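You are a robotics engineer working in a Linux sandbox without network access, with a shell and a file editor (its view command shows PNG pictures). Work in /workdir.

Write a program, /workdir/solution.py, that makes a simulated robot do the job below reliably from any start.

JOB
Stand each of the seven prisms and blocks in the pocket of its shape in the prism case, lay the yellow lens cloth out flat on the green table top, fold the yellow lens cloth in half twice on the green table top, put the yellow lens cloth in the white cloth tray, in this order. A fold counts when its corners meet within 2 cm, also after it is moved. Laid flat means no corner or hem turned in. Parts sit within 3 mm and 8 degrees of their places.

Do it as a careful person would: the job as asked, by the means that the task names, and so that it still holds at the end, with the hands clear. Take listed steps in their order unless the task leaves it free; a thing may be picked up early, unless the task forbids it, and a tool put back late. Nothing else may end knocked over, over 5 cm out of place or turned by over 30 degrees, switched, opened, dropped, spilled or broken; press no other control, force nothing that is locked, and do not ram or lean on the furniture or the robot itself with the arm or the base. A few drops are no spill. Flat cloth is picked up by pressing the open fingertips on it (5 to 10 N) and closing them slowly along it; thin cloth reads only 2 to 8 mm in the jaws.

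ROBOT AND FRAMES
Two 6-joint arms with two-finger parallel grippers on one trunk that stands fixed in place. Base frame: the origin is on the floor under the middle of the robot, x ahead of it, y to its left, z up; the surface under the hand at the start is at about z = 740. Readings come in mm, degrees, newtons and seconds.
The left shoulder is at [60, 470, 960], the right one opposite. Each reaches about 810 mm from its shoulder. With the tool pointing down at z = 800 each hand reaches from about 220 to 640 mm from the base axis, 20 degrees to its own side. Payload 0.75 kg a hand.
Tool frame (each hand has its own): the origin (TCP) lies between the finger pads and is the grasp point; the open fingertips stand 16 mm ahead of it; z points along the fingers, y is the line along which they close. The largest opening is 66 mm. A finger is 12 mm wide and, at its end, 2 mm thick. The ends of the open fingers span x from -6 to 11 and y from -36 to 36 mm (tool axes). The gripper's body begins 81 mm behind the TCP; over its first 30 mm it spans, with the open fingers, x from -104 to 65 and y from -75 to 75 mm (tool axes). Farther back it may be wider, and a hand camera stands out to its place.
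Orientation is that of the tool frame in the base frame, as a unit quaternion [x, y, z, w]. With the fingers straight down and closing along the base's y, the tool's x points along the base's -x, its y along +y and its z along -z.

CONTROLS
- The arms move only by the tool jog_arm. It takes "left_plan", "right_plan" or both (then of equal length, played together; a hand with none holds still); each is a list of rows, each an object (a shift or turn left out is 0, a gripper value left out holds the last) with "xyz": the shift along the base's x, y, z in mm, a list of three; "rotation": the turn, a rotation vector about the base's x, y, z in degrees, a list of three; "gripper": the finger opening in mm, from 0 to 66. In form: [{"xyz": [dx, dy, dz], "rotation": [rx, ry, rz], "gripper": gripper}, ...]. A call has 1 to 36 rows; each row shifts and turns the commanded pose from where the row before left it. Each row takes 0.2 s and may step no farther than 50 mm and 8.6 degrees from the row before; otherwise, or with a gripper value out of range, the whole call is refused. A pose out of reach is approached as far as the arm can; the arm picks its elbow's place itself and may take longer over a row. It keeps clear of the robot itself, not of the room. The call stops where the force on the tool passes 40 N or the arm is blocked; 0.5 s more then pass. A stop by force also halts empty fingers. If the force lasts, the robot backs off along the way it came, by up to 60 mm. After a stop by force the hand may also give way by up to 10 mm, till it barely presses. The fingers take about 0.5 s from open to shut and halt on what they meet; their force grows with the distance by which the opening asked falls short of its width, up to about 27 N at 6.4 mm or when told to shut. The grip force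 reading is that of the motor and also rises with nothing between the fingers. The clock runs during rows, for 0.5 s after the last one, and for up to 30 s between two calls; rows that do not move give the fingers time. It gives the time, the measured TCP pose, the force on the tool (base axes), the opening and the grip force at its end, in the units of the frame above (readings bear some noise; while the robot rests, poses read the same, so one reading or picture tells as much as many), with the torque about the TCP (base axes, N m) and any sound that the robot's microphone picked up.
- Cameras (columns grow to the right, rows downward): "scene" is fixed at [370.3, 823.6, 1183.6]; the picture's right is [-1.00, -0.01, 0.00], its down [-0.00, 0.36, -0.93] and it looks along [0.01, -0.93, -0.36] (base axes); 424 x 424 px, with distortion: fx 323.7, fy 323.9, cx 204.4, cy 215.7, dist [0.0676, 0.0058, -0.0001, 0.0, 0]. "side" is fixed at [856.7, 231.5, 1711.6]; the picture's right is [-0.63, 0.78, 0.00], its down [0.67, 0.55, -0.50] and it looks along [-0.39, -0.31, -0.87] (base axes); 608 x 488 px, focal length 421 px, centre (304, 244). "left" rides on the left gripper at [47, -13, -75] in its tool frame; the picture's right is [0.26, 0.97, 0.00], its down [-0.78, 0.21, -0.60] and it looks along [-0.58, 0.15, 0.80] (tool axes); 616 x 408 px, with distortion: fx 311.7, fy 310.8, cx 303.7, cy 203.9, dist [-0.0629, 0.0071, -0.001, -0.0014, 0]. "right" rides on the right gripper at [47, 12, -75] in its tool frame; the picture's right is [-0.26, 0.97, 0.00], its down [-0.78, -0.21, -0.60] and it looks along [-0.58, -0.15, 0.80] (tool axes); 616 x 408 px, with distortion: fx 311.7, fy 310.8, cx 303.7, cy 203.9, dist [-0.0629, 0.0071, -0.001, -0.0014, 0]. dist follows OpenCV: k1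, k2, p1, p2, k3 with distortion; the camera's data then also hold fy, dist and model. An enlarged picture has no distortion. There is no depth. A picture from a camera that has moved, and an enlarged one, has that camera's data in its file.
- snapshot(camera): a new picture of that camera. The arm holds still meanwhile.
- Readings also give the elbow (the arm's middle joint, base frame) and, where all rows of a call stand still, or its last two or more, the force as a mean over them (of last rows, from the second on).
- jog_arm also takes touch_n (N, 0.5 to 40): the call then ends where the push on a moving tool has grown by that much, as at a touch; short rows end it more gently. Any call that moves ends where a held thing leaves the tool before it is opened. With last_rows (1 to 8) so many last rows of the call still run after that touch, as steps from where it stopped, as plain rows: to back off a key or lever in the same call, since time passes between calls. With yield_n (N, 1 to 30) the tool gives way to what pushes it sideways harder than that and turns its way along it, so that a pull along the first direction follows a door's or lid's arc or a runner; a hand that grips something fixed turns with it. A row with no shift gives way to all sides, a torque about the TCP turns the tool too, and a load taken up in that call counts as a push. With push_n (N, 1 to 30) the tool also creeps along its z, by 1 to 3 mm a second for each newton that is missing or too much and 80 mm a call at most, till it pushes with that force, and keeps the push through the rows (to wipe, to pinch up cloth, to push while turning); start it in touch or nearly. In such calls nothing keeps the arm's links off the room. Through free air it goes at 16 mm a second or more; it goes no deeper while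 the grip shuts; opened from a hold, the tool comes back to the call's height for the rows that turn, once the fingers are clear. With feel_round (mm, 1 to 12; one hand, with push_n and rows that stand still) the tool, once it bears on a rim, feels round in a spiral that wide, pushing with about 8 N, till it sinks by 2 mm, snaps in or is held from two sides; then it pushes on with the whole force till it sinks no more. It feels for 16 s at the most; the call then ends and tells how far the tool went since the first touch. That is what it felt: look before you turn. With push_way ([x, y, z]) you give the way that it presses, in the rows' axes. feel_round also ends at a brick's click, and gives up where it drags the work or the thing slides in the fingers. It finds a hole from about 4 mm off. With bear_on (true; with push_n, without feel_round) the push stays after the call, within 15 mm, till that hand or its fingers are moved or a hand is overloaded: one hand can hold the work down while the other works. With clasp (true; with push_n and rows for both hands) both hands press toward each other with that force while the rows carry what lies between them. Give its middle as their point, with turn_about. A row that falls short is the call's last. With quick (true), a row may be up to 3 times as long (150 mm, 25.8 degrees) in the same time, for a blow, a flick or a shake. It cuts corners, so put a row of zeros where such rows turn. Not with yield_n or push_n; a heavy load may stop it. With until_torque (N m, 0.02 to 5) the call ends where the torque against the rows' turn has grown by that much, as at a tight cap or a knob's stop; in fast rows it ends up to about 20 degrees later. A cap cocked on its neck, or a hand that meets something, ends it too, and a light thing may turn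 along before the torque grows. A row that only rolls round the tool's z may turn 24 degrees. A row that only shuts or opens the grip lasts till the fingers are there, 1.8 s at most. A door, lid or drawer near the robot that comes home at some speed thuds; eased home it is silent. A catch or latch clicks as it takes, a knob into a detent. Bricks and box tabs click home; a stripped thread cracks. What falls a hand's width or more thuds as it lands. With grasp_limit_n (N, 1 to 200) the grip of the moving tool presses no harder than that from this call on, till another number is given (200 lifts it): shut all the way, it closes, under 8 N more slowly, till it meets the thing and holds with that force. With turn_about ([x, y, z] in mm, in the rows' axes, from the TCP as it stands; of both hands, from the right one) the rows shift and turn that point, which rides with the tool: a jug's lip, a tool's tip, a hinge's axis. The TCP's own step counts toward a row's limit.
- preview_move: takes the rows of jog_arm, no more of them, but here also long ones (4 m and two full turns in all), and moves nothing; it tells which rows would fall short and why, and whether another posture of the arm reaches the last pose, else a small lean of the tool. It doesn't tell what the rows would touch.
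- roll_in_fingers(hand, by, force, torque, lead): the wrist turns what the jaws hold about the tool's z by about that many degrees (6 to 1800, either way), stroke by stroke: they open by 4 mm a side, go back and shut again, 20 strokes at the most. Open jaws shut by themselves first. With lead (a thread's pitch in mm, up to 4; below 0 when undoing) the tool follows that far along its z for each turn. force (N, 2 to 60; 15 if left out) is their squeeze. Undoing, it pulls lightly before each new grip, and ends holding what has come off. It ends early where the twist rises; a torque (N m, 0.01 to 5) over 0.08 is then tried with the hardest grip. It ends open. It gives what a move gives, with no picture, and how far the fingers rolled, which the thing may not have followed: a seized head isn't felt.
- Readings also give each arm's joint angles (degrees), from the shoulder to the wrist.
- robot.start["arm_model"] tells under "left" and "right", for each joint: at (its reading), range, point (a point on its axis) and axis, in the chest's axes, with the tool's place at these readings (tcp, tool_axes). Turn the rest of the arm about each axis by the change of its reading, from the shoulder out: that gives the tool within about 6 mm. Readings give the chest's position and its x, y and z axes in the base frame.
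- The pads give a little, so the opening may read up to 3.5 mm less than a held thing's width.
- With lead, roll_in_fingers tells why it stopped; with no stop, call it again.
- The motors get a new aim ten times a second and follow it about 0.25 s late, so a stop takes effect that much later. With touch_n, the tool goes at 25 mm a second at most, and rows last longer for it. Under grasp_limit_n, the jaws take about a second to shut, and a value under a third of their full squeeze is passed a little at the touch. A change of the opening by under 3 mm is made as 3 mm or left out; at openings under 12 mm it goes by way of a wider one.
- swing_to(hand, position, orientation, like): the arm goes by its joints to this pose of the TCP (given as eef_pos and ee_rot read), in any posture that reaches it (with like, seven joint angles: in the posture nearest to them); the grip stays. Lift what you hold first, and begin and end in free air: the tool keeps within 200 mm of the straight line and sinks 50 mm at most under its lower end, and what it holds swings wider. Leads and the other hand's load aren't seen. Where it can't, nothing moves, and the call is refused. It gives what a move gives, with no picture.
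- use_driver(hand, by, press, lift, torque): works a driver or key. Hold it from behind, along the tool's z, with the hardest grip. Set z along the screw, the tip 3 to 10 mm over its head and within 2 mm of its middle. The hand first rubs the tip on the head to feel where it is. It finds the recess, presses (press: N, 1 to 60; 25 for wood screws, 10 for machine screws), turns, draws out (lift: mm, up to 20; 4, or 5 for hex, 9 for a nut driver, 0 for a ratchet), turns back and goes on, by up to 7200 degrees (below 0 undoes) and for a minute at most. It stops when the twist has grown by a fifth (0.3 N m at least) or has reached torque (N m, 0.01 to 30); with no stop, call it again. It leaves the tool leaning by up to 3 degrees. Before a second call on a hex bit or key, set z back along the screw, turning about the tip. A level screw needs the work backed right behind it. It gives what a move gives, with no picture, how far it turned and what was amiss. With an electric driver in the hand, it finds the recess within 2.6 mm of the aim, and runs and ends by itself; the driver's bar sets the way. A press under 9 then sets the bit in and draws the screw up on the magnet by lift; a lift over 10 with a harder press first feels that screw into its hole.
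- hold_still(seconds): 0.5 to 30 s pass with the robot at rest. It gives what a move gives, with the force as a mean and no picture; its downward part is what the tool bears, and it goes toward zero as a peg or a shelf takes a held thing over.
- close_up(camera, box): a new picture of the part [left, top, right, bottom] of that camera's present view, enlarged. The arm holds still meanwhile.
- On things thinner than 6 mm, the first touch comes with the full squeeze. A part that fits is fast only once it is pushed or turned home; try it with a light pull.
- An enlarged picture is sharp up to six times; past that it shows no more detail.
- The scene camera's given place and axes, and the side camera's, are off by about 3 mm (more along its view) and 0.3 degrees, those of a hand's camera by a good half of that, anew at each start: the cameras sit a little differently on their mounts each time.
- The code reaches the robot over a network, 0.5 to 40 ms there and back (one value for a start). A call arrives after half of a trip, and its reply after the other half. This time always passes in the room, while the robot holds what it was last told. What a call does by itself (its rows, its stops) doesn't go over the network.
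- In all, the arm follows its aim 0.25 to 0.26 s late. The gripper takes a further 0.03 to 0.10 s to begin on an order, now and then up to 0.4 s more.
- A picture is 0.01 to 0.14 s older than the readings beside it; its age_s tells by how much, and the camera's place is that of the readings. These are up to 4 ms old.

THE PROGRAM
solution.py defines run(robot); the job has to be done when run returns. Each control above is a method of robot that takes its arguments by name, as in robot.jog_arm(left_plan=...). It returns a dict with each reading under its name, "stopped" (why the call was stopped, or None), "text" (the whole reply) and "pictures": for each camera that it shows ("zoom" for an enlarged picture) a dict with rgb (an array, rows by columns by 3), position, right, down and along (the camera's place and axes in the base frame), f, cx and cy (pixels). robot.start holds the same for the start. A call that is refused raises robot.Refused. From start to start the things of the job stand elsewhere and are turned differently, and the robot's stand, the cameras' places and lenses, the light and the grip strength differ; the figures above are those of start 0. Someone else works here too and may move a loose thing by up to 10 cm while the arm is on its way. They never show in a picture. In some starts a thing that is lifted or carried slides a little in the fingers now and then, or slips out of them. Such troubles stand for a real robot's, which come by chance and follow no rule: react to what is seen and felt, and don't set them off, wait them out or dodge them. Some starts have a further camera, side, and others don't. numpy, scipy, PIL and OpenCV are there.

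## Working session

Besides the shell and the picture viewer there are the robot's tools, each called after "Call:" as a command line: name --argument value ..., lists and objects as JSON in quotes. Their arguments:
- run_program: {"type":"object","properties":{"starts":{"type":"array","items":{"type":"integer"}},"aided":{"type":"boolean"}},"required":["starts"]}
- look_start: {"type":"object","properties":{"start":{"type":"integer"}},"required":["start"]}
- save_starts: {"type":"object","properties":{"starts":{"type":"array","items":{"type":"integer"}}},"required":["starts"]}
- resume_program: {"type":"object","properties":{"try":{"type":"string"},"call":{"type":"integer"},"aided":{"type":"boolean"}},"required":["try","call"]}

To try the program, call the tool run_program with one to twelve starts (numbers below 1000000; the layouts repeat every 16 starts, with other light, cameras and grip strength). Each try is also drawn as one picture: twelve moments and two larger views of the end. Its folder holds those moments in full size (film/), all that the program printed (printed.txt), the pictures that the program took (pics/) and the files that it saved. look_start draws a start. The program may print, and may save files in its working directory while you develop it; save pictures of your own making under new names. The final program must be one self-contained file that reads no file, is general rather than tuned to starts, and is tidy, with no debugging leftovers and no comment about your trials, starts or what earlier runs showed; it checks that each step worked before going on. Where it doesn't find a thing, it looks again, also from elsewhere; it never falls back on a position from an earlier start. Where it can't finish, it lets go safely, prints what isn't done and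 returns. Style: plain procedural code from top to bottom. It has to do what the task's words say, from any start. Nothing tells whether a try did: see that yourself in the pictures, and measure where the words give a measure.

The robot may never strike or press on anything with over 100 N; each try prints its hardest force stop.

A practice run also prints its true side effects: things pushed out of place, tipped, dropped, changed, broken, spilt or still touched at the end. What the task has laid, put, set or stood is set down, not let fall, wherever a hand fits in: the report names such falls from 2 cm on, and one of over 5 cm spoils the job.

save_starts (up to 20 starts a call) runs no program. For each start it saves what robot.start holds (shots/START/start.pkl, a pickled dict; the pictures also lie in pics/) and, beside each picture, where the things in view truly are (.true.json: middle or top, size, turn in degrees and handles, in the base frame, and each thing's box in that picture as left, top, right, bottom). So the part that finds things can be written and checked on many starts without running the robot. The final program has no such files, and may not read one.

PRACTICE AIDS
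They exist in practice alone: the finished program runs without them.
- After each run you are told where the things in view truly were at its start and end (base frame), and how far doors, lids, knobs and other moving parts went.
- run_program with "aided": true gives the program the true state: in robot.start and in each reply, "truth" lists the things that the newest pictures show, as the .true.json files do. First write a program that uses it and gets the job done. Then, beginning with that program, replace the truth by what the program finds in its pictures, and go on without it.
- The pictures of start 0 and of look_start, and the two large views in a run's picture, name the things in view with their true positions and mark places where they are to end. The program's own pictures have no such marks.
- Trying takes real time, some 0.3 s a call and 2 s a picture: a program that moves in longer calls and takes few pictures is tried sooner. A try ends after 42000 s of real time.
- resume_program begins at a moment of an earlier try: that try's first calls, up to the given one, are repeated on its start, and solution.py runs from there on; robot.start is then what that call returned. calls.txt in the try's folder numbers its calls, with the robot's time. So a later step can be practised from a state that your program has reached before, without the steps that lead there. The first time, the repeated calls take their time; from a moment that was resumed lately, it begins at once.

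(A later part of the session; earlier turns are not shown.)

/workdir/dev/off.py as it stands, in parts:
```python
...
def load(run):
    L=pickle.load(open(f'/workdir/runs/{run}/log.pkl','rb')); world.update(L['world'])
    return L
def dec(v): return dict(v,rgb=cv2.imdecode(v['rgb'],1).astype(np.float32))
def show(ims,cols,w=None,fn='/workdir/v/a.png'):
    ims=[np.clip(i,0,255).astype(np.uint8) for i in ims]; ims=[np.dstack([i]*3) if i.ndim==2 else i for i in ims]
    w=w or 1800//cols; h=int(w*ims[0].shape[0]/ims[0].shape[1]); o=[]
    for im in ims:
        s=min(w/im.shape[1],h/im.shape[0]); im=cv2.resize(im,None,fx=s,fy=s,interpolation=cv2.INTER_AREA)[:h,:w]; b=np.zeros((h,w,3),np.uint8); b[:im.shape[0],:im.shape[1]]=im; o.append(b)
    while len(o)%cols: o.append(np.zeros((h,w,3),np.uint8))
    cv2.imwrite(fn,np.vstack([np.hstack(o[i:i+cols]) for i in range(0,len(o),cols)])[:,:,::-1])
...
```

Call:
run_program --starts '[14,30,46,1,2,4,7,10]' --aided true

```text
start 14: the program ran to its end; ended at 156 s after 105 calls; force stops 1, the hardest at 40 N; side effects: none; picture: runs/110_start14/film.png
truly, at the start (base frame, mm): prism case middle [533.0, 256.0, 749.0], turned -65.0 degrees; triangular prism middle [250.0, 103.0, 749.0], turned 161.0 degrees; half round block middle [281.0, 357.0, 761.0], turned -74.0 degrees; right angle prism middle [346.0, 351.0, 761.0], turned -27.0 degrees; oblong block middle [253.0, 245.0, 761.0], turned -10.0 degrees; round rod lens middle [319.0, 104.0, 755.0], turned -153.0 degrees; splitter cube middle [361.0, 260.0, 758.0], turned -177.0 degrees; trapezoid prism middle [332.0, 203.0, 761.0], turned 172.0 degrees; yellow lens cloth middle [538.0, -396.0, 760.0], its own corners [[531.0, -311.0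, 741.0], [566.0, -400.0, 744.0], [564.0, -526.0, 741.0], [509.0, -399.0, 760.0]], 19% lying open; green table top top [585.0, 200.0, 740.0], turned -90.0 degrees; white cloth tray inside top [339.0, -387.0, 743.0], turned -101.0 degrees; black pad middle [285.0, 250.0, 743.0], turned -90.0 degrees; white cloth tray middle [339.0, -387.0, 752.0], turned -101.0 degrees
truly, at the end (base frame, mm): prism case middle [559.0, 183.0, 749.0], turned -65.0 degrees; triangular prism middle [514.0, 477.0, 749.0], turned -3.0 degrees; half round block middle [449.0, 494.0, 753.0], turned -3.0 degrees; right angle prism middle [346.0, 347.0, 761.0], turned -27.0 degrees; oblong block middle [253.0, 245.0, 761.0], turned -10.0 degrees; round rod lens middle [319.0, 104.0, 755.0], turned -153.0 degrees; splitter cube middle [361.0, 259.0, 758.0], turned -175.0 degrees; trapezoid prism middle [332.0, 203.0, 761.0], turned 172.0 degrees; yellow lens cloth middle [538.0, -396.0, 760.0], its own corners [[531.0, -311.0, 741.0], [566.0, -400.0, 744.0], [564.0, -526.0, 741.0], [509.0, -399.0, 760.0]], 19% lying open; green table top top [585.0, 200.0, 740.0], turned -90.0 degrees; white cloth tray inside top [339.0, -387.0, 743.0], turned -101.0 degrees; blue t-shirt middle [537.0, 772.0, 784.0], its own corners (two of the hem, then the upper outer ends) [[443.0, 764.0, 743.0], [548.0, 791.0, 742.0], [457.0, 643.0, 752.0], [468.0, 832.0, 741.0]], the middle of its top edge [648.0, 740.0, 745.0], 12% lying open; white cloth tray middle [339.0, -387.0, 752.0], turned -101.0 degrees; black pad middle [284.0, 246.0, 743.0], turned -90.0 degrees

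start 30: the program ran to its end; ended at 149 s after 97 calls; force stops 0; side effects: none; picture: runs/110_start30/film.png
truly, at the start (base frame, mm): prism case middle [533.0, 256.0, 749.0], turned -65.0 degrees; triangular prism middle [250.0, 103.0, 749.0], turned 161.0 degrees; half round block middle [281.0, 357.0, 761.0], turned -74.0 degrees; right angle prism middle [346.0, 351.0, 761.0], turned -27.0 degrees; oblong block middle [253.0, 245.0, 761.0], turned -10.0 degrees; round rod lens middle [319.0, 104.0, 755.0], turned -153.0 degrees; splitter cube middle [361.0, 260.0, 758.0], turned -177.0 degrees; trapezoid prism middle [332.0, 203.0, 761.0], turned 172.0 degrees; yellow lens cloth middle [538.0, -396.0, 760.0], its own corners [[531.0, -311.0, 741.0], [566.0, -400.0, 744.0], [564.0, -526.0, 741.0], [509.0, -399.0, 760.0]], 19% lying open; green table top top [585.0, 200.0, 740.0], turned -90.0 degrees; white cloth tray inside top [339.0, -387.0, 743.0], turned -101.0 degrees; black pad middle [285.0, 250.0, 743.0], turned -90.0 degrees; white cloth tray middle [339.0, -387.0, 752.0], turned -101.0 degrees
truly, at the end (base frame, mm): prism case middle [533.0, 256.0, 749.0], turned -65.0 degrees; triangular prism middle [448.0, 480.0, 749.0], turned -176.0 degrees; half round block middle [478.0, 492.0, 757.0], turned 4.0 degrees; right angle prism middle [346.0, 350.0, 761.0], turned -27.0 degrees; oblong block middle [253.0, 245.0, 761.0], turned -10.0 degrees; round rod lens middle [319.0, 104.0, 755.0], turned -153.0 degrees; splitter cube middle [361.0, 260.0, 758.0], turned -177.0 degrees; trapezoid prism middle [332.0, 203.0, 761.0], turned 172.0 degrees; yellow lens cloth middle [538.0, -396.0, 760.0], its own corners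 [[531.0, -311.0, 741.0], [566.0, -400.0, 744.0], [564.0, -526.0, 741.0], [509.0, -399.0, 760.0]], 19% lying open; green table top top [585.0, 200.0, 740.0], turned -90.0 degrees; white cloth tray inside top [339.0, -387.0, 743.0], turned -101.0 degrees; blue t-shirt middle [537.0, 772.0, 784.0], its own corners (two of the hem, then the upper outer ends) [[443.0, 764.0, 743.0], [548.0, 791.0, 742.0], [457.0, 643.0, 752.0], [468.0, 832.0, 741.0]], the middle of its top edge [648.0, 740.0, 745.0], 12% lying open; white cloth tray middle [339.0, -387.0, 752.0], turned -101.0 degrees; black pad middle [285.0, 250.0, 743.0], turned -90.0 degrees

start 46: the program ran to its end; ended at 224 s after 153 calls; force stops 0; side effects: none; picture: runs/110_start46/film.png
truly, at the start (base frame, mm): prism case middle [533.0, 256.0, 749.0], turned -65.0 degrees; triangular prism middle [250.0, 103.0, 749.0], turned 161.0 degrees; half round block middle [281.0, 357.0, 761.0], turned -74.0 degrees; right angle prism middle [346.0, 351.0, 761.0], turned -27.0 degrees; oblong block middle [253.0, 245.0, 761.0], turned -10.0 degrees; round rod lens middle [319.0, 104.0, 755.0], turned -153.0 degrees; splitter cube middle [361.0, 260.0, 758.0], turned -177.0 degrees; trapezoid prism middle [332.0, 203.0, 761.0], turned 172.0 degrees; yellow lens cloth middle [538.0, -396.0, 760.0], its own corners [[531.0, -311.0, 741.0], [566.0, -400.0, 744.0], [564.0, -526.0, 741.0], [509.0, -399.0, 760.0]], 19% lying open; green table top top [585.0, 200.0, 740.0], turned -90.0 degrees; white cloth tray inside top [339.0, -387.0, 743.0], turned -101.0 degrees; black pad middle [285.0, 250.0, 743.0], turned -90.0 degrees; white cloth tray middle [339.0, -387.0, 752.0], turned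 -101.0 degrees
truly, at the end (base frame, mm): prism case middle [533.0, 256.0, 749.0], turned -65.0 degrees; triangular prism middle [438.0, 467.0, 749.0], turned -152.0 degrees; half round block middle [488.0, 491.0, 755.0], turned 77.0 degrees; right angle prism middle [530.0, 462.0, 740.0], turned 160.0 degrees; oblong block middle [253.0, 245.0, 761.0], turned -10.0 degrees; round rod lens middle [319.0, 104.0, 755.0], turned -153.0 degrees; splitter cube middle [361.0, 260.0, 758.0], turned -177.0 degrees; trapezoid prism middle [332.0, 203.0, 761.0], turned 172.0 degrees; yellow lens cloth middle [538.0, -396.0, 760.0], its own corners [[531.0, -311.0, 741.0], [566.0, -400.0, 744.0], [564.0, -526.0, 741.0], [509.0, -399.0, 760.0]], 19% lying open; green table top top [585.0, 200.0, 740.0], turned -90.0 degrees; white cloth tray inside top [339.0, -387.0, 743.0], turned -101.0 degrees; blue t-shirt middle [537.0, 772.0, 784.0], its own corners (two of the hem, then the upper outer ends) [[443.0, 764.0, 743.0], [548.0, 791.0, 742.0], [457.0, 643.0, 752.0], [468.0, 832.0, 741.0]], the middle of its top edge [648.0, 740.0, 745.0], 12% lying open; white cloth tray middle [339.0, -387.0, 752.0], turned -101.0 degrees; black pad middle [285.0, 250.0, 743.0], turned -90.0 degrees

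start 1: the program ran to its end; ended at 227 s after 150 calls; force stops 0; side effects: none; picture: runs/110_start1/film.png
truly, at the start (base frame, mm): prism case middle [589.0, 359.0, 749.0], turned -54.0 degrees; triangular prism middle [312.0, 317.0, 761.0], turned -65.0 degrees; half round block middle [307.0, 475.0, 761.0], turned -98.0 degrees; right angle prism middle [387.0, 527.0, 761.0], turned 12.0 degrees; oblong block middle [303.0, 395.0, 761.0], turned -10.0 degrees; round rod lens middle [398.0, 250.0, 755.0], turned 97.0 degrees; splitter cube middle [365.0, 428.0, 761.0], turned -70.0 degrees; trapezoid prism middle [383.0, 337.0, 761.0], turned 130.0 degrees; yellow lens cloth middle [562.0, -253.0, 755.0], its own corners [[566.0, -176.0, 741.0], [595.0, -231.0, 742.0], [619.0, -382.0, 741.0], [512.0, -257.0, 745.0]], 23% lying open; green table top top [635.0, 350.0, 740.0], turned -90.0 degrees; white cloth tray inside top [383.0, -244.0, 743.0], turned -106.0 degrees; white cloth tray middle [383.0, -244.0, 752.0], turned -106.0 degrees; black pad middle [335.0, 400.0, 743.0], turned -90.0 degrees
truly, at the end (base frame, mm): prism case middle [589.0, 359.0, 749.0], turned -54.0 degrees; triangular prism middle [326.0, 155.0, 749.0], turned -83.0 degrees; half round block middle [447.0, 551.0, 753.0], turned 1.0 degrees; right angle prism middle [493.0, 537.0, 758.0], turned 157.0 degrees; oblong block middle [303.0, 395.0, 761.0], turned -10.0 degrees; round rod lens middle [398.0, 250.0, 755.0], turned 97.0 degrees; splitter cube middle [365.0, 428.0, 761.0], turned -70.0 degrees; trapezoid prism middle [383.0, 337.0, 761.0], turned 130.0 degrees; yellow lens cloth middle [562.0, -253.0, 755.0], its own corners [[566.0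, -176.0, 741.0], [595.0, -231.0, 742.0], [619.0, -382.0, 741.0], [512.0, -257.0, 745.0]], 23% lying open; green table top top [635.0, 350.0, 740.0], turned -90.0 degrees; white cloth tray inside top [383.0, -244.0, 743.0], turned -106.0 degrees; black pad middle [335.0, 400.0, 743.0], turned -90.0 degrees; white cloth tray middle [383.0, -244.0, 752.0], turned -106.0 degrees; blue t-shirt middle [587.0, 922.0, 784.0], its own corners (two of the hem, then the upper outer ends) [[493.0, 914.0, 743.0], [598.0, 941.0, 742.0], [507.0, 793.0, 752.0], [518.0, 982.0, 741.0]], the middle of its top edge [698.0, 890.0, 745.0], 12% lying open

start 2: the program ran to its end; ended at 283 s after 174 calls; force stops 0; side effects: none; picture: runs/110_start2/film.png
truly, at the start (base frame, mm): prism case middle [595.0, 148.0, 749.0], turned 59.0 degrees; triangular prism middle [310.0, 96.0, 761.0], turned 166.0 degrees; half round block middle [312.0, 303.0, 761.0], turned 87.0 degrees; right angle prism middle [392.0, 304.0, 761.0], turned 145.0 degrees; oblong block middle [308.0, 196.0, 761.0], turned -10.0 degrees; round rod lens middle [400.0, 104.0, 761.0], turned -106.0 degrees; splitter cube middle [359.0, 234.0, 761.0], turned 96.0 degrees; trapezoid prism middle [388.0, 161.0, 761.0], turned 113.0 degrees; yellow lens cloth middle [555.0, -416.0, 763.0], its own corners [[519.0, -325.0, 741.0], [560.0, -422.0, 740.0], [642.0, -512.0, 741.0], [488.0, -449.0, 762.0]], 21% lying open; green table top top [635.0, 150.0, 740.0], turned -90.0 degrees; white cloth tray inside top [369.0, -392.0, 743.0], turned -79.0 degrees; white cloth tray middle [369.0, -392.0, 752.0], turned -79.0 degrees; black pad middle [340.0, 201.0, 743.0], turned -90.0 degrees
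truly, at the end (base frame, mm): prism case middle [595.0, 148.0, 749.0], turned 59.0 degrees; triangular prism middle [475.0, 494.0, 749.0], turned -137.0 degrees; half round block middle [487.0, 445.0, 755.0], turned -121.0 degrees; right angle prism middle [450.0, 446.0, 758.0], turned 26.0 degrees; oblong block middle [308.0, 196.0, 761.0], turned -10.0 degrees; round rod lens middle [400.0, 104.0, 761.0], turned -106.0 degrees; splitter cube middle [359.0, 234.0, 761.0], turned 96.0 degrees; trapezoid prism middle [388.0, 161.0, 761.0], turned 113.0 degrees; yellow lens cloth middle [555.0, -416.0, 763.0], its own corners [[519.0, -325.0, 741.0], [560.0, -422.0, 740.0], [642.0, -512.0, 741.0], [488.0, -449.0, 762.0]], 21% lying open; green table top top [635.0, 150.0, 740.0], turned -90.0 degrees; white cloth tray inside top [369.0, -392.0, 743.0], turned -79.0 degrees; blue t-shirt middle [587.0, 722.0, 784.0], its own corners (two of the hem, then the upper outer ends) [[493.0, 714.0, 743.0], [598.0, 741.0, 742.0], [507.0, 593.0, 752.0], [518.0, 782.0, 741.0]], the middle of its top edge [698.0, 690.0, 745.0], 12% lying open; white cloth tray middle [369.0, -392.0, 752.0], turned -79.0 degrees; black pad middle [340.0, 201.0, 743.0], turned -90.0 degrees

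start 4: the program ran to its end; ended at 190 s after 123 calls; force stops 0; side effects: none; picture: runs/110_start4/film.png
truly, at the start (base frame, mm): prism case middle [584.0, 200.0, 749.0], turned -50.0 degrees; triangular prism middle [313.0, 132.0, 761.0], turned -165.0 degrees; half round block middle [294.0, 276.0, 761.0], turned -88.0 degrees; right angle prism middle [357.0, 328.0, 761.0], turned -38.0 degrees; oblong block middle [303.0, 211.0, 761.0], turned -8.0 degrees; round rod lens middle [381.0, 122.0, 761.0], turned -80.0 degrees; splitter cube middle [359.0, 240.0, 761.0], turned -60.0 degrees; trapezoid prism middle [370.0, 178.0, 761.0], turned -92.0 degrees; yellow lens cloth middle [596.0, -466.0, 757.0], its own corners [[605.0, -364.0, 743.0], [602.0, -464.0, 741.0], [629.0, -601.0, 741.0], [539.0, -517.0, 753.0]], 22% lying open; green table top top [635.0, 150.0, 740.0], turned -90.0 degrees; white cloth tray inside top [385.0, -420.0, 743.0], turned -83.0 degrees; black pad middle [334.0, 207.0, 743.0], turned -80.0 degrees; white cloth tray middle [385.0, -420.0, 752.0], turned -83.0 degrees
truly, at the end (base frame, mm): prism case middle [584.0, 200.0, 749.0], turned -50.0 degrees; triangular prism middle [313.0, 132.0, 761.0], turned -165.0 degrees; half round block middle [485.0, 443.0, 753.0], turned 127.0 degrees; right angle prism middle [454.0, 429.0, 758.0], turned 27.0 degrees; oblong block middle [303.0, 211.0, 761.0], turned -8.0 degrees; round rod lens middle [381.0, 122.0, 761.0], turned -80.0 degrees; splitter cube middle [359.0, 240.0, 761.0], turned -60.0 degrees; trapezoid prism middle [370.0, 178.0, 761.0], turned -92.0 degrees; yellow lens cloth middle [596.0, -466.0, 757.0], its own corners [[605.0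, -364.0, 743.0], [602.0, -464.0, 741.0], [629.0, -601.0, 741.0], [539.0, -517.0, 753.0]], 22% lying open; green table top top [635.0, 150.0, 740.0], turned -90.0 degrees; white cloth tray inside top [385.0, -420.0, 743.0], turned -83.0 degrees; white cloth tray middle [385.0, -420.0, 752.0], turned -83.0 degrees; blue t-shirt middle [587.0, 722.0, 784.0], its own corners (two of the hem, then the upper outer ends) [[493.0, 714.0, 743.0], [598.0, 741.0, 742.0], [507.0, 593.0, 752.0], [518.0, 782.0, 741.0]], the middle of its top edge [698.0, 690.0, 745.0], 12% lying open; black pad middle [334.0, 207.0, 743.0], turned -80.0 degrees

start 7: the program ran to its end; ended at 197 s after 122 calls; force stops 0; side effects: none; picture: runs/110_start7/film.png
truly, at the start (base frame, mm): prism case middle [563.0, 272.0, 749.0], turned 98.0 degrees; triangular prism middle [318.0, 314.0, 761.0], turned -59.0 degrees; half round block middle [296.0, 469.0, 761.0], turned -92.0 degrees; right angle prism middle [358.0, 486.0, 761.0], turned -74.0 degrees; oblong block middle [300.0, 374.0, 761.0], turned -44.0 degrees; round rod lens middle [384.0, 281.0, 761.0], turned 101.0 degrees; splitter cube middle [359.0, 429.0, 761.0], turned -64.0 degrees; trapezoid prism middle [365.0, 367.0, 761.0], turned -96.0 degrees; yellow lens cloth middle [584.0, -218.0, 763.0], its own corners [[542.0, -127.0, 741.0], [592.0, -215.0, 740.0], [653.0, -335.0, 741.0], [535.0, -246.0, 741.0]], 20% lying open; green table top top [635.0, 350.0, 740.0], turned -90.0 degrees; white cloth tray inside top [376.0, -202.0, 743.0], turned -100.0 degrees; black pad middle [332.0, 398.0, 743.0], turned -84.0 degrees; white cloth tray middle [376.0, -202.0, 752.0], turned -100.0 degrees
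truly, at the end (base frame, mm): prism case middle [563.0, 272.0, 749.0], turned 98.0 degrees; triangular prism middle [318.0, 314.0, 761.0], turned -59.0 degrees; half round block middle [479.0, 529.0, 755.0], turned 88.0 degrees; right angle prism middle [429.0, 501.0, 758.0], turned 29.0 degrees; oblong block middle [300.0, 374.0, 761.0], turned -44.0 degrees; round rod lens middle [384.0, 281.0, 761.0], turned 101.0 degrees; splitter cube middle [359.0, 429.0, 761.0], turned -64.0 degrees; trapezoid prism middle [365.0, 367.0, 761.0], turned -96.0 degrees; yellow lens cloth middle [584.0, -218.0, 763.0], its own corners [[542.0, -127.0, 741.0], [592.0, -215.0, 740.0], [653.0, -335.0, 741.0], [535.0, -246.0, 741.0]], 20% lying open; green table top top [635.0, 350.0, 740.0], turned -90.0 degrees; white cloth tray inside top [376.0, -202.0, 743.0], turned -100.0 degrees; black pad middle [332.0, 398.0, 743.0], turned -84.0 degrees; blue t-shirt middle [587.0, 922.0, 784.0], its own corners (two of the hem, then the upper outer ends) [[493.0, 914.0, 743.0], [598.0, 941.0, 742.0], [507.0, 793.0, 752.0], [518.0, 982.0, 741.0]], the middle of its top edge [698.0, 890.0, 745.0], 12% lying open; white cloth tray middle [376.0, -202.0, 752.0], turned -100.0 degrees

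start 10: the program ran to its end; ended at 274 s after 159 calls; force stops 0; side effects: none; picture: runs/110_start10/film.png
truly, at the start (base frame, mm): prism case middle [564.0, 441.0, 749.0], turned -11.0 degrees; triangular prism middle [309.0, 318.0, 761.0], turned -66.0 degrees; half round block middle [307.0, 476.0, 761.0], turned -99.0 degrees; right angle prism middle [371.0, 484.0, 761.0], turned -81.0 degrees; oblong block middle [302.0, 396.0, 761.0], turned -11.0 degrees; round rod lens middle [354.0, 380.0, 761.0], turned -103.0 degrees; splitter cube middle [364.0, 427.0, 761.0], turned -71.0 degrees; trapezoid prism middle [489.0, 299.0, 755.0], turned -176.0 degrees; yellow lens cloth middle [583.0, -275.0, 758.0], its own corners [[530.0, -202.0, 741.0], [605.0, -254.0, 740.0], [648.0, -397.0, 741.0], [555.0, -251.0, 778.0]], 20% lying open; green table top top [635.0, 350.0, 740.0], turned -90.0 degrees; white cloth tray inside top [370.0, -211.0, 743.0], turned -83.0 degrees; black pad middle [334.0, 400.0, 743.0], turned -91.0 degrees; white cloth tray middle [370.0, -211.0, 752.0], turned -83.0 degrees
truly, at the end (base frame, mm): prism case middle [564.0, 441.0, 749.0], turned -11.0 degrees; triangular prism middle [350.0, 230.0, 749.0], turned 129.0 degrees; half round block middle [390.0, 198.0, 755.0], turned 91.0 degrees; right angle prism middle [356.0, 188.0, 758.0], turned -31.0 degrees; oblong block middle [301.0, 396.0, 761.0], turned -11.0 degrees; round rod lens middle [354.0, 380.0, 761.0], turned -103.0 degrees; splitter cube middle [364.0, 427.0, 761.0], turned -71.0 degrees; trapezoid prism middle [489.0, 299.0, 755.0], turned -176.0 degrees; yellow lens cloth middle [583.0, -275.0, 758.0], its own corners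 [[530.0, -202.0, 741.0], [605.0, -254.0, 740.0], [648.0, -397.0, 741.0], [555.0, -251.0, 778.0]], 20% lying open; green table top top [635.0, 350.0, 740.0], turned -90.0 degrees; white cloth tray inside top [370.0, -211.0, 743.0], turned -83.0 degrees; black pad middle [334.0, 400.0, 743.0], turned -91.0 degrees; white cloth tray middle [370.0, -211.0, 752.0], turned -83.0 degrees
```

```bash
cd /workdir; for r in runs/110*; do echo $r; grep -h "CASE\|Error\|STOPPED" $r/out.txt | cut -c1-170; done
```

```text
runs/110_start1
[68 108s] CASE triangular prism ([337.0, 157.0, 749.0], 90, [723.0, 775.0], ('<[339.1, 142.6, 750.9] tilt89 yaw-85>', 149))
[88 134s] CASE  after push over ([326.0, 155.0, 749.0], 90, [723.0, 775.0], None)
[110 166s] CASE right angle prism ([475.0, 552.0, 758.0], 90, [740.0, 776.0], ('<[484.3, 539.8, 757.5] tilt90 yaw75>', 180))
[126 190s] CASE  after push over ([473.0, 547.0, 758.0], 90, [740.0, 776.0], None)
[150 227s] CASE half round block ([447.0, 551.0, 753.0], 90, [736.0, 771.0], None)
runs/110_start10
[55 92s] CASE triangular prism ([389.0, 195.0, 749.0], 90, [723.0, 775.0], ('<[388.4, 193.5, 750.9] tilt89 yaw-30>', 150))
[73 121s] CASE  after push over ([393.0, 203.0, 749.0], 90, [723.0, 775.0], None)
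[97 160s] CASE right angle prism ([392.0, 188.0, 758.0], 90, [740.0, 776.0], ('<[394.8, 183.8, 758.9] tilt90 yaw-144>', -180))
[114 195s] CASE  after push over ([389.0, 181.0, 758.0], 90, [740.0, 776.0], None)
[138 232s] CASE half round block ([391.0, 192.0, 753.0], 90, [736.0, 771.0], ('<[394.2, 187.8, 753.9] tilt90 yaw179>', 100))
[159 274s] CASE  after set down ([390.0, 198.0, 755.0], 0, [740.0, 770.0], ('<[393.9, 193.9, 754.9] tilt1 yaw89>', -9))
runs/110_start14
[41 60s] CASE triangular prism ([250.0, 103.0, 749.0], 90, [723.0, 774.0], ('<[260.3, 104.4, 749.0] tilt90 yaw-18>', 150))
[50 73s] STOPPED jog_arm stopped in row 1 (left hand): the force on the tool passed its limit at 40 N (the readings are from after the stop); the commanded pose is now th
[65 98s] CASE  after set down ([494.0, 490.0, 749.0], 90, [723.0, 775.0], ('<[490.9, 495.5, 750.4] tilt90 yaw-179>', 30))
[85 123s] CASE  after push over ([494.0, 483.0, 749.0], 90, [723.0, 775.0], None)
[85 123s] CASE right angle prism ([346.0, 347.0, 761.0], 0, [746.0, 776.0], ('<[349.1, 354.7, 760.0] tilt1 yaw-26>', -11))
[105 156s] CASE half round block ([449.0, 494.0, 753.0], 90, [736.0, 771.0], None)
runs/110_start2
[54 92s] CASE triangular prism ([488.0, 443.0, 749.0], 90, [723.0, 775.0], ('<[497.4, 450.2, 751.3] tilt90 yaw32>', 149))
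[74 123s] CASE  after push over ([481.0, 456.0, 749.0], 90, [723.0, 775.0], ('<[490.0, 463.5, 750.8] tilt90 yaw33>', 29))
[90 146s] CASE  after push over ([477.0, 463.0, 749.0], 90, [723.0, 774.0], None)
[112 185s] CASE right angle prism ([479.0, 439.0, 758.0], 90, [740.0, 776.0], ('<[484.1, 443.3, 757.7] tilt89 yaw-48>', -180))
[131 215s] CASE  after push over ([472.0, 444.0, 758.0], 90, [740.0, 776.0], None)
[152 247s] CASE half round block ([493.0, 445.0, 753.0], 90, [736.0, 771.0], ('<[498.1, 449.8, 753.4] tilt90 yaw-152>', 99))
[174 283s] CASE  after set down ([487.0, 445.0, 755.0], 180, [740.0, 770.0], ('<[492.5, 449.1, 754.9] tilt1 yaw59>', 56))
runs/110_start30
[37 58s] CASE triangular prism ([250.0, 103.0, 749.0], 90, [723.0, 774.0], ('<[259.9, 104.7, 751.1] tilt90 yaw162>', 30))
[57 88s] CASE  after set down ([481.0, 490.0, 749.0], 90, [723.0, 775.0], ('<[488.1, 495.5, 750.4] tilt89 yaw-179>', 150))
[73 111s] CASE  after push over ([482.0, 482.0, 749.0], 90, [723.0, 775.0], None)
[73 111s] CASE right angle prism ([346.0, 350.0, 761.0], 0, [746.0, 776.0], ('<[349.4, 354.7, 760.5] tilt0 yaw-26>', -66))
[97 149s] CASE half round block ([478.0, 492.0, 757.0], 90, [728.0, 786.0], None)
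runs/110_start4
[63 91s] CASE triangular prism ([313.0, 132.0, 761.0], 0, [746.0, 776.0], ('<[308.3, 134.6, 761.2] tilt1 yaw75>', 15))
[84 126s] CASE right angle prism ([478.0, 420.0, 758.0], 90, [740.0, 776.0], ('<[475.9, 416.4, 756.7] tilt90 yaw-9>', 180))
[103 153s] CASE  after push over ([472.0, 426.0, 758.0], 90, [740.0, 776.0], None)
[123 190s] CASE half round block ([485.0, 443.0, 753.0], 90, [736.0, 771.0], None)
runs/110_start46
[47 69s] CASE triangular prism ([250.0, 103.0, 749.0], 90, [723.0, 774.0], ('<[259.8, 104.9, 750.8] tilt90 yaw-18>', 30))
[67 99s] CASE  after set down ([482.0, 490.0, 749.0], 90, [723.0, 775.0], ('<[488.3, 495.3, 750.6] tilt90 yaw180>', 30))
[87 125s] CASE  after push over ([481.0, 480.0, 749.0], 90, [723.0, 775.0], None)
[107 155s] CASE right angle prism ([495.0, 487.0, 776.0], 113, [747.0, 805.0], None)
[129 188s] CASE half round block ([486.0, 490.0, 753.0], 90, [736.0, 771.0], ('<[487.5, 495.0, 752.5] tilt89 yaw30>', 81))
[153 224s] CASE  after set down ([488.0, 491.0, 755.0], 0, [740.0, 770.0], ('<[489.9, 496.2, 754.5] tilt2 yaw77>', 53))
runs/110_start7
[33 51s] CASE triangular prism ([318.0, 314.0, 761.0], 0, [746.0, 776.0], ('<[316.0, 312.3, 759.5] tilt1 yaw61>', -68))
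[55 90s] CASE right angle prism ([470.0, 516.0, 758.0], 90, [740.0, 776.0], ('<[473.2, 517.9, 757.5] tilt90 yaw19>', 180))
[75 121s] CASE  after push over ([462.0, 520.0, 758.0], 90, [740.0, 776.0], None)
[98 161s] CASE half round block ([467.0, 520.0, 753.0], 90, [740.0, 767.0], ('<[469.8, 522.1, 753.0] tilt90 yaw36>', 90))
[122 197s] CASE  after set down ([479.0, 529.0, 755.0], 0, [740.0, 770.0], ('<[481.7, 530.7, 754.2] tilt1 yaw88>', 48))
```

```bash
cd /workdir && cat > /tmp/g.py <<'E'
exec(open('/workdir/dev/off.py').read())
ims=[]
for run in ('110_start1','110_start2','110_start30'):
    L=load(run); ims+=[dec(v)['rgb'][100:400,120:520] for v in L['views'] if v['tag']=='film:push']
show(ims[:12],4,330)
E
python3 /tmp/g.py
```

```text
(no output)
```

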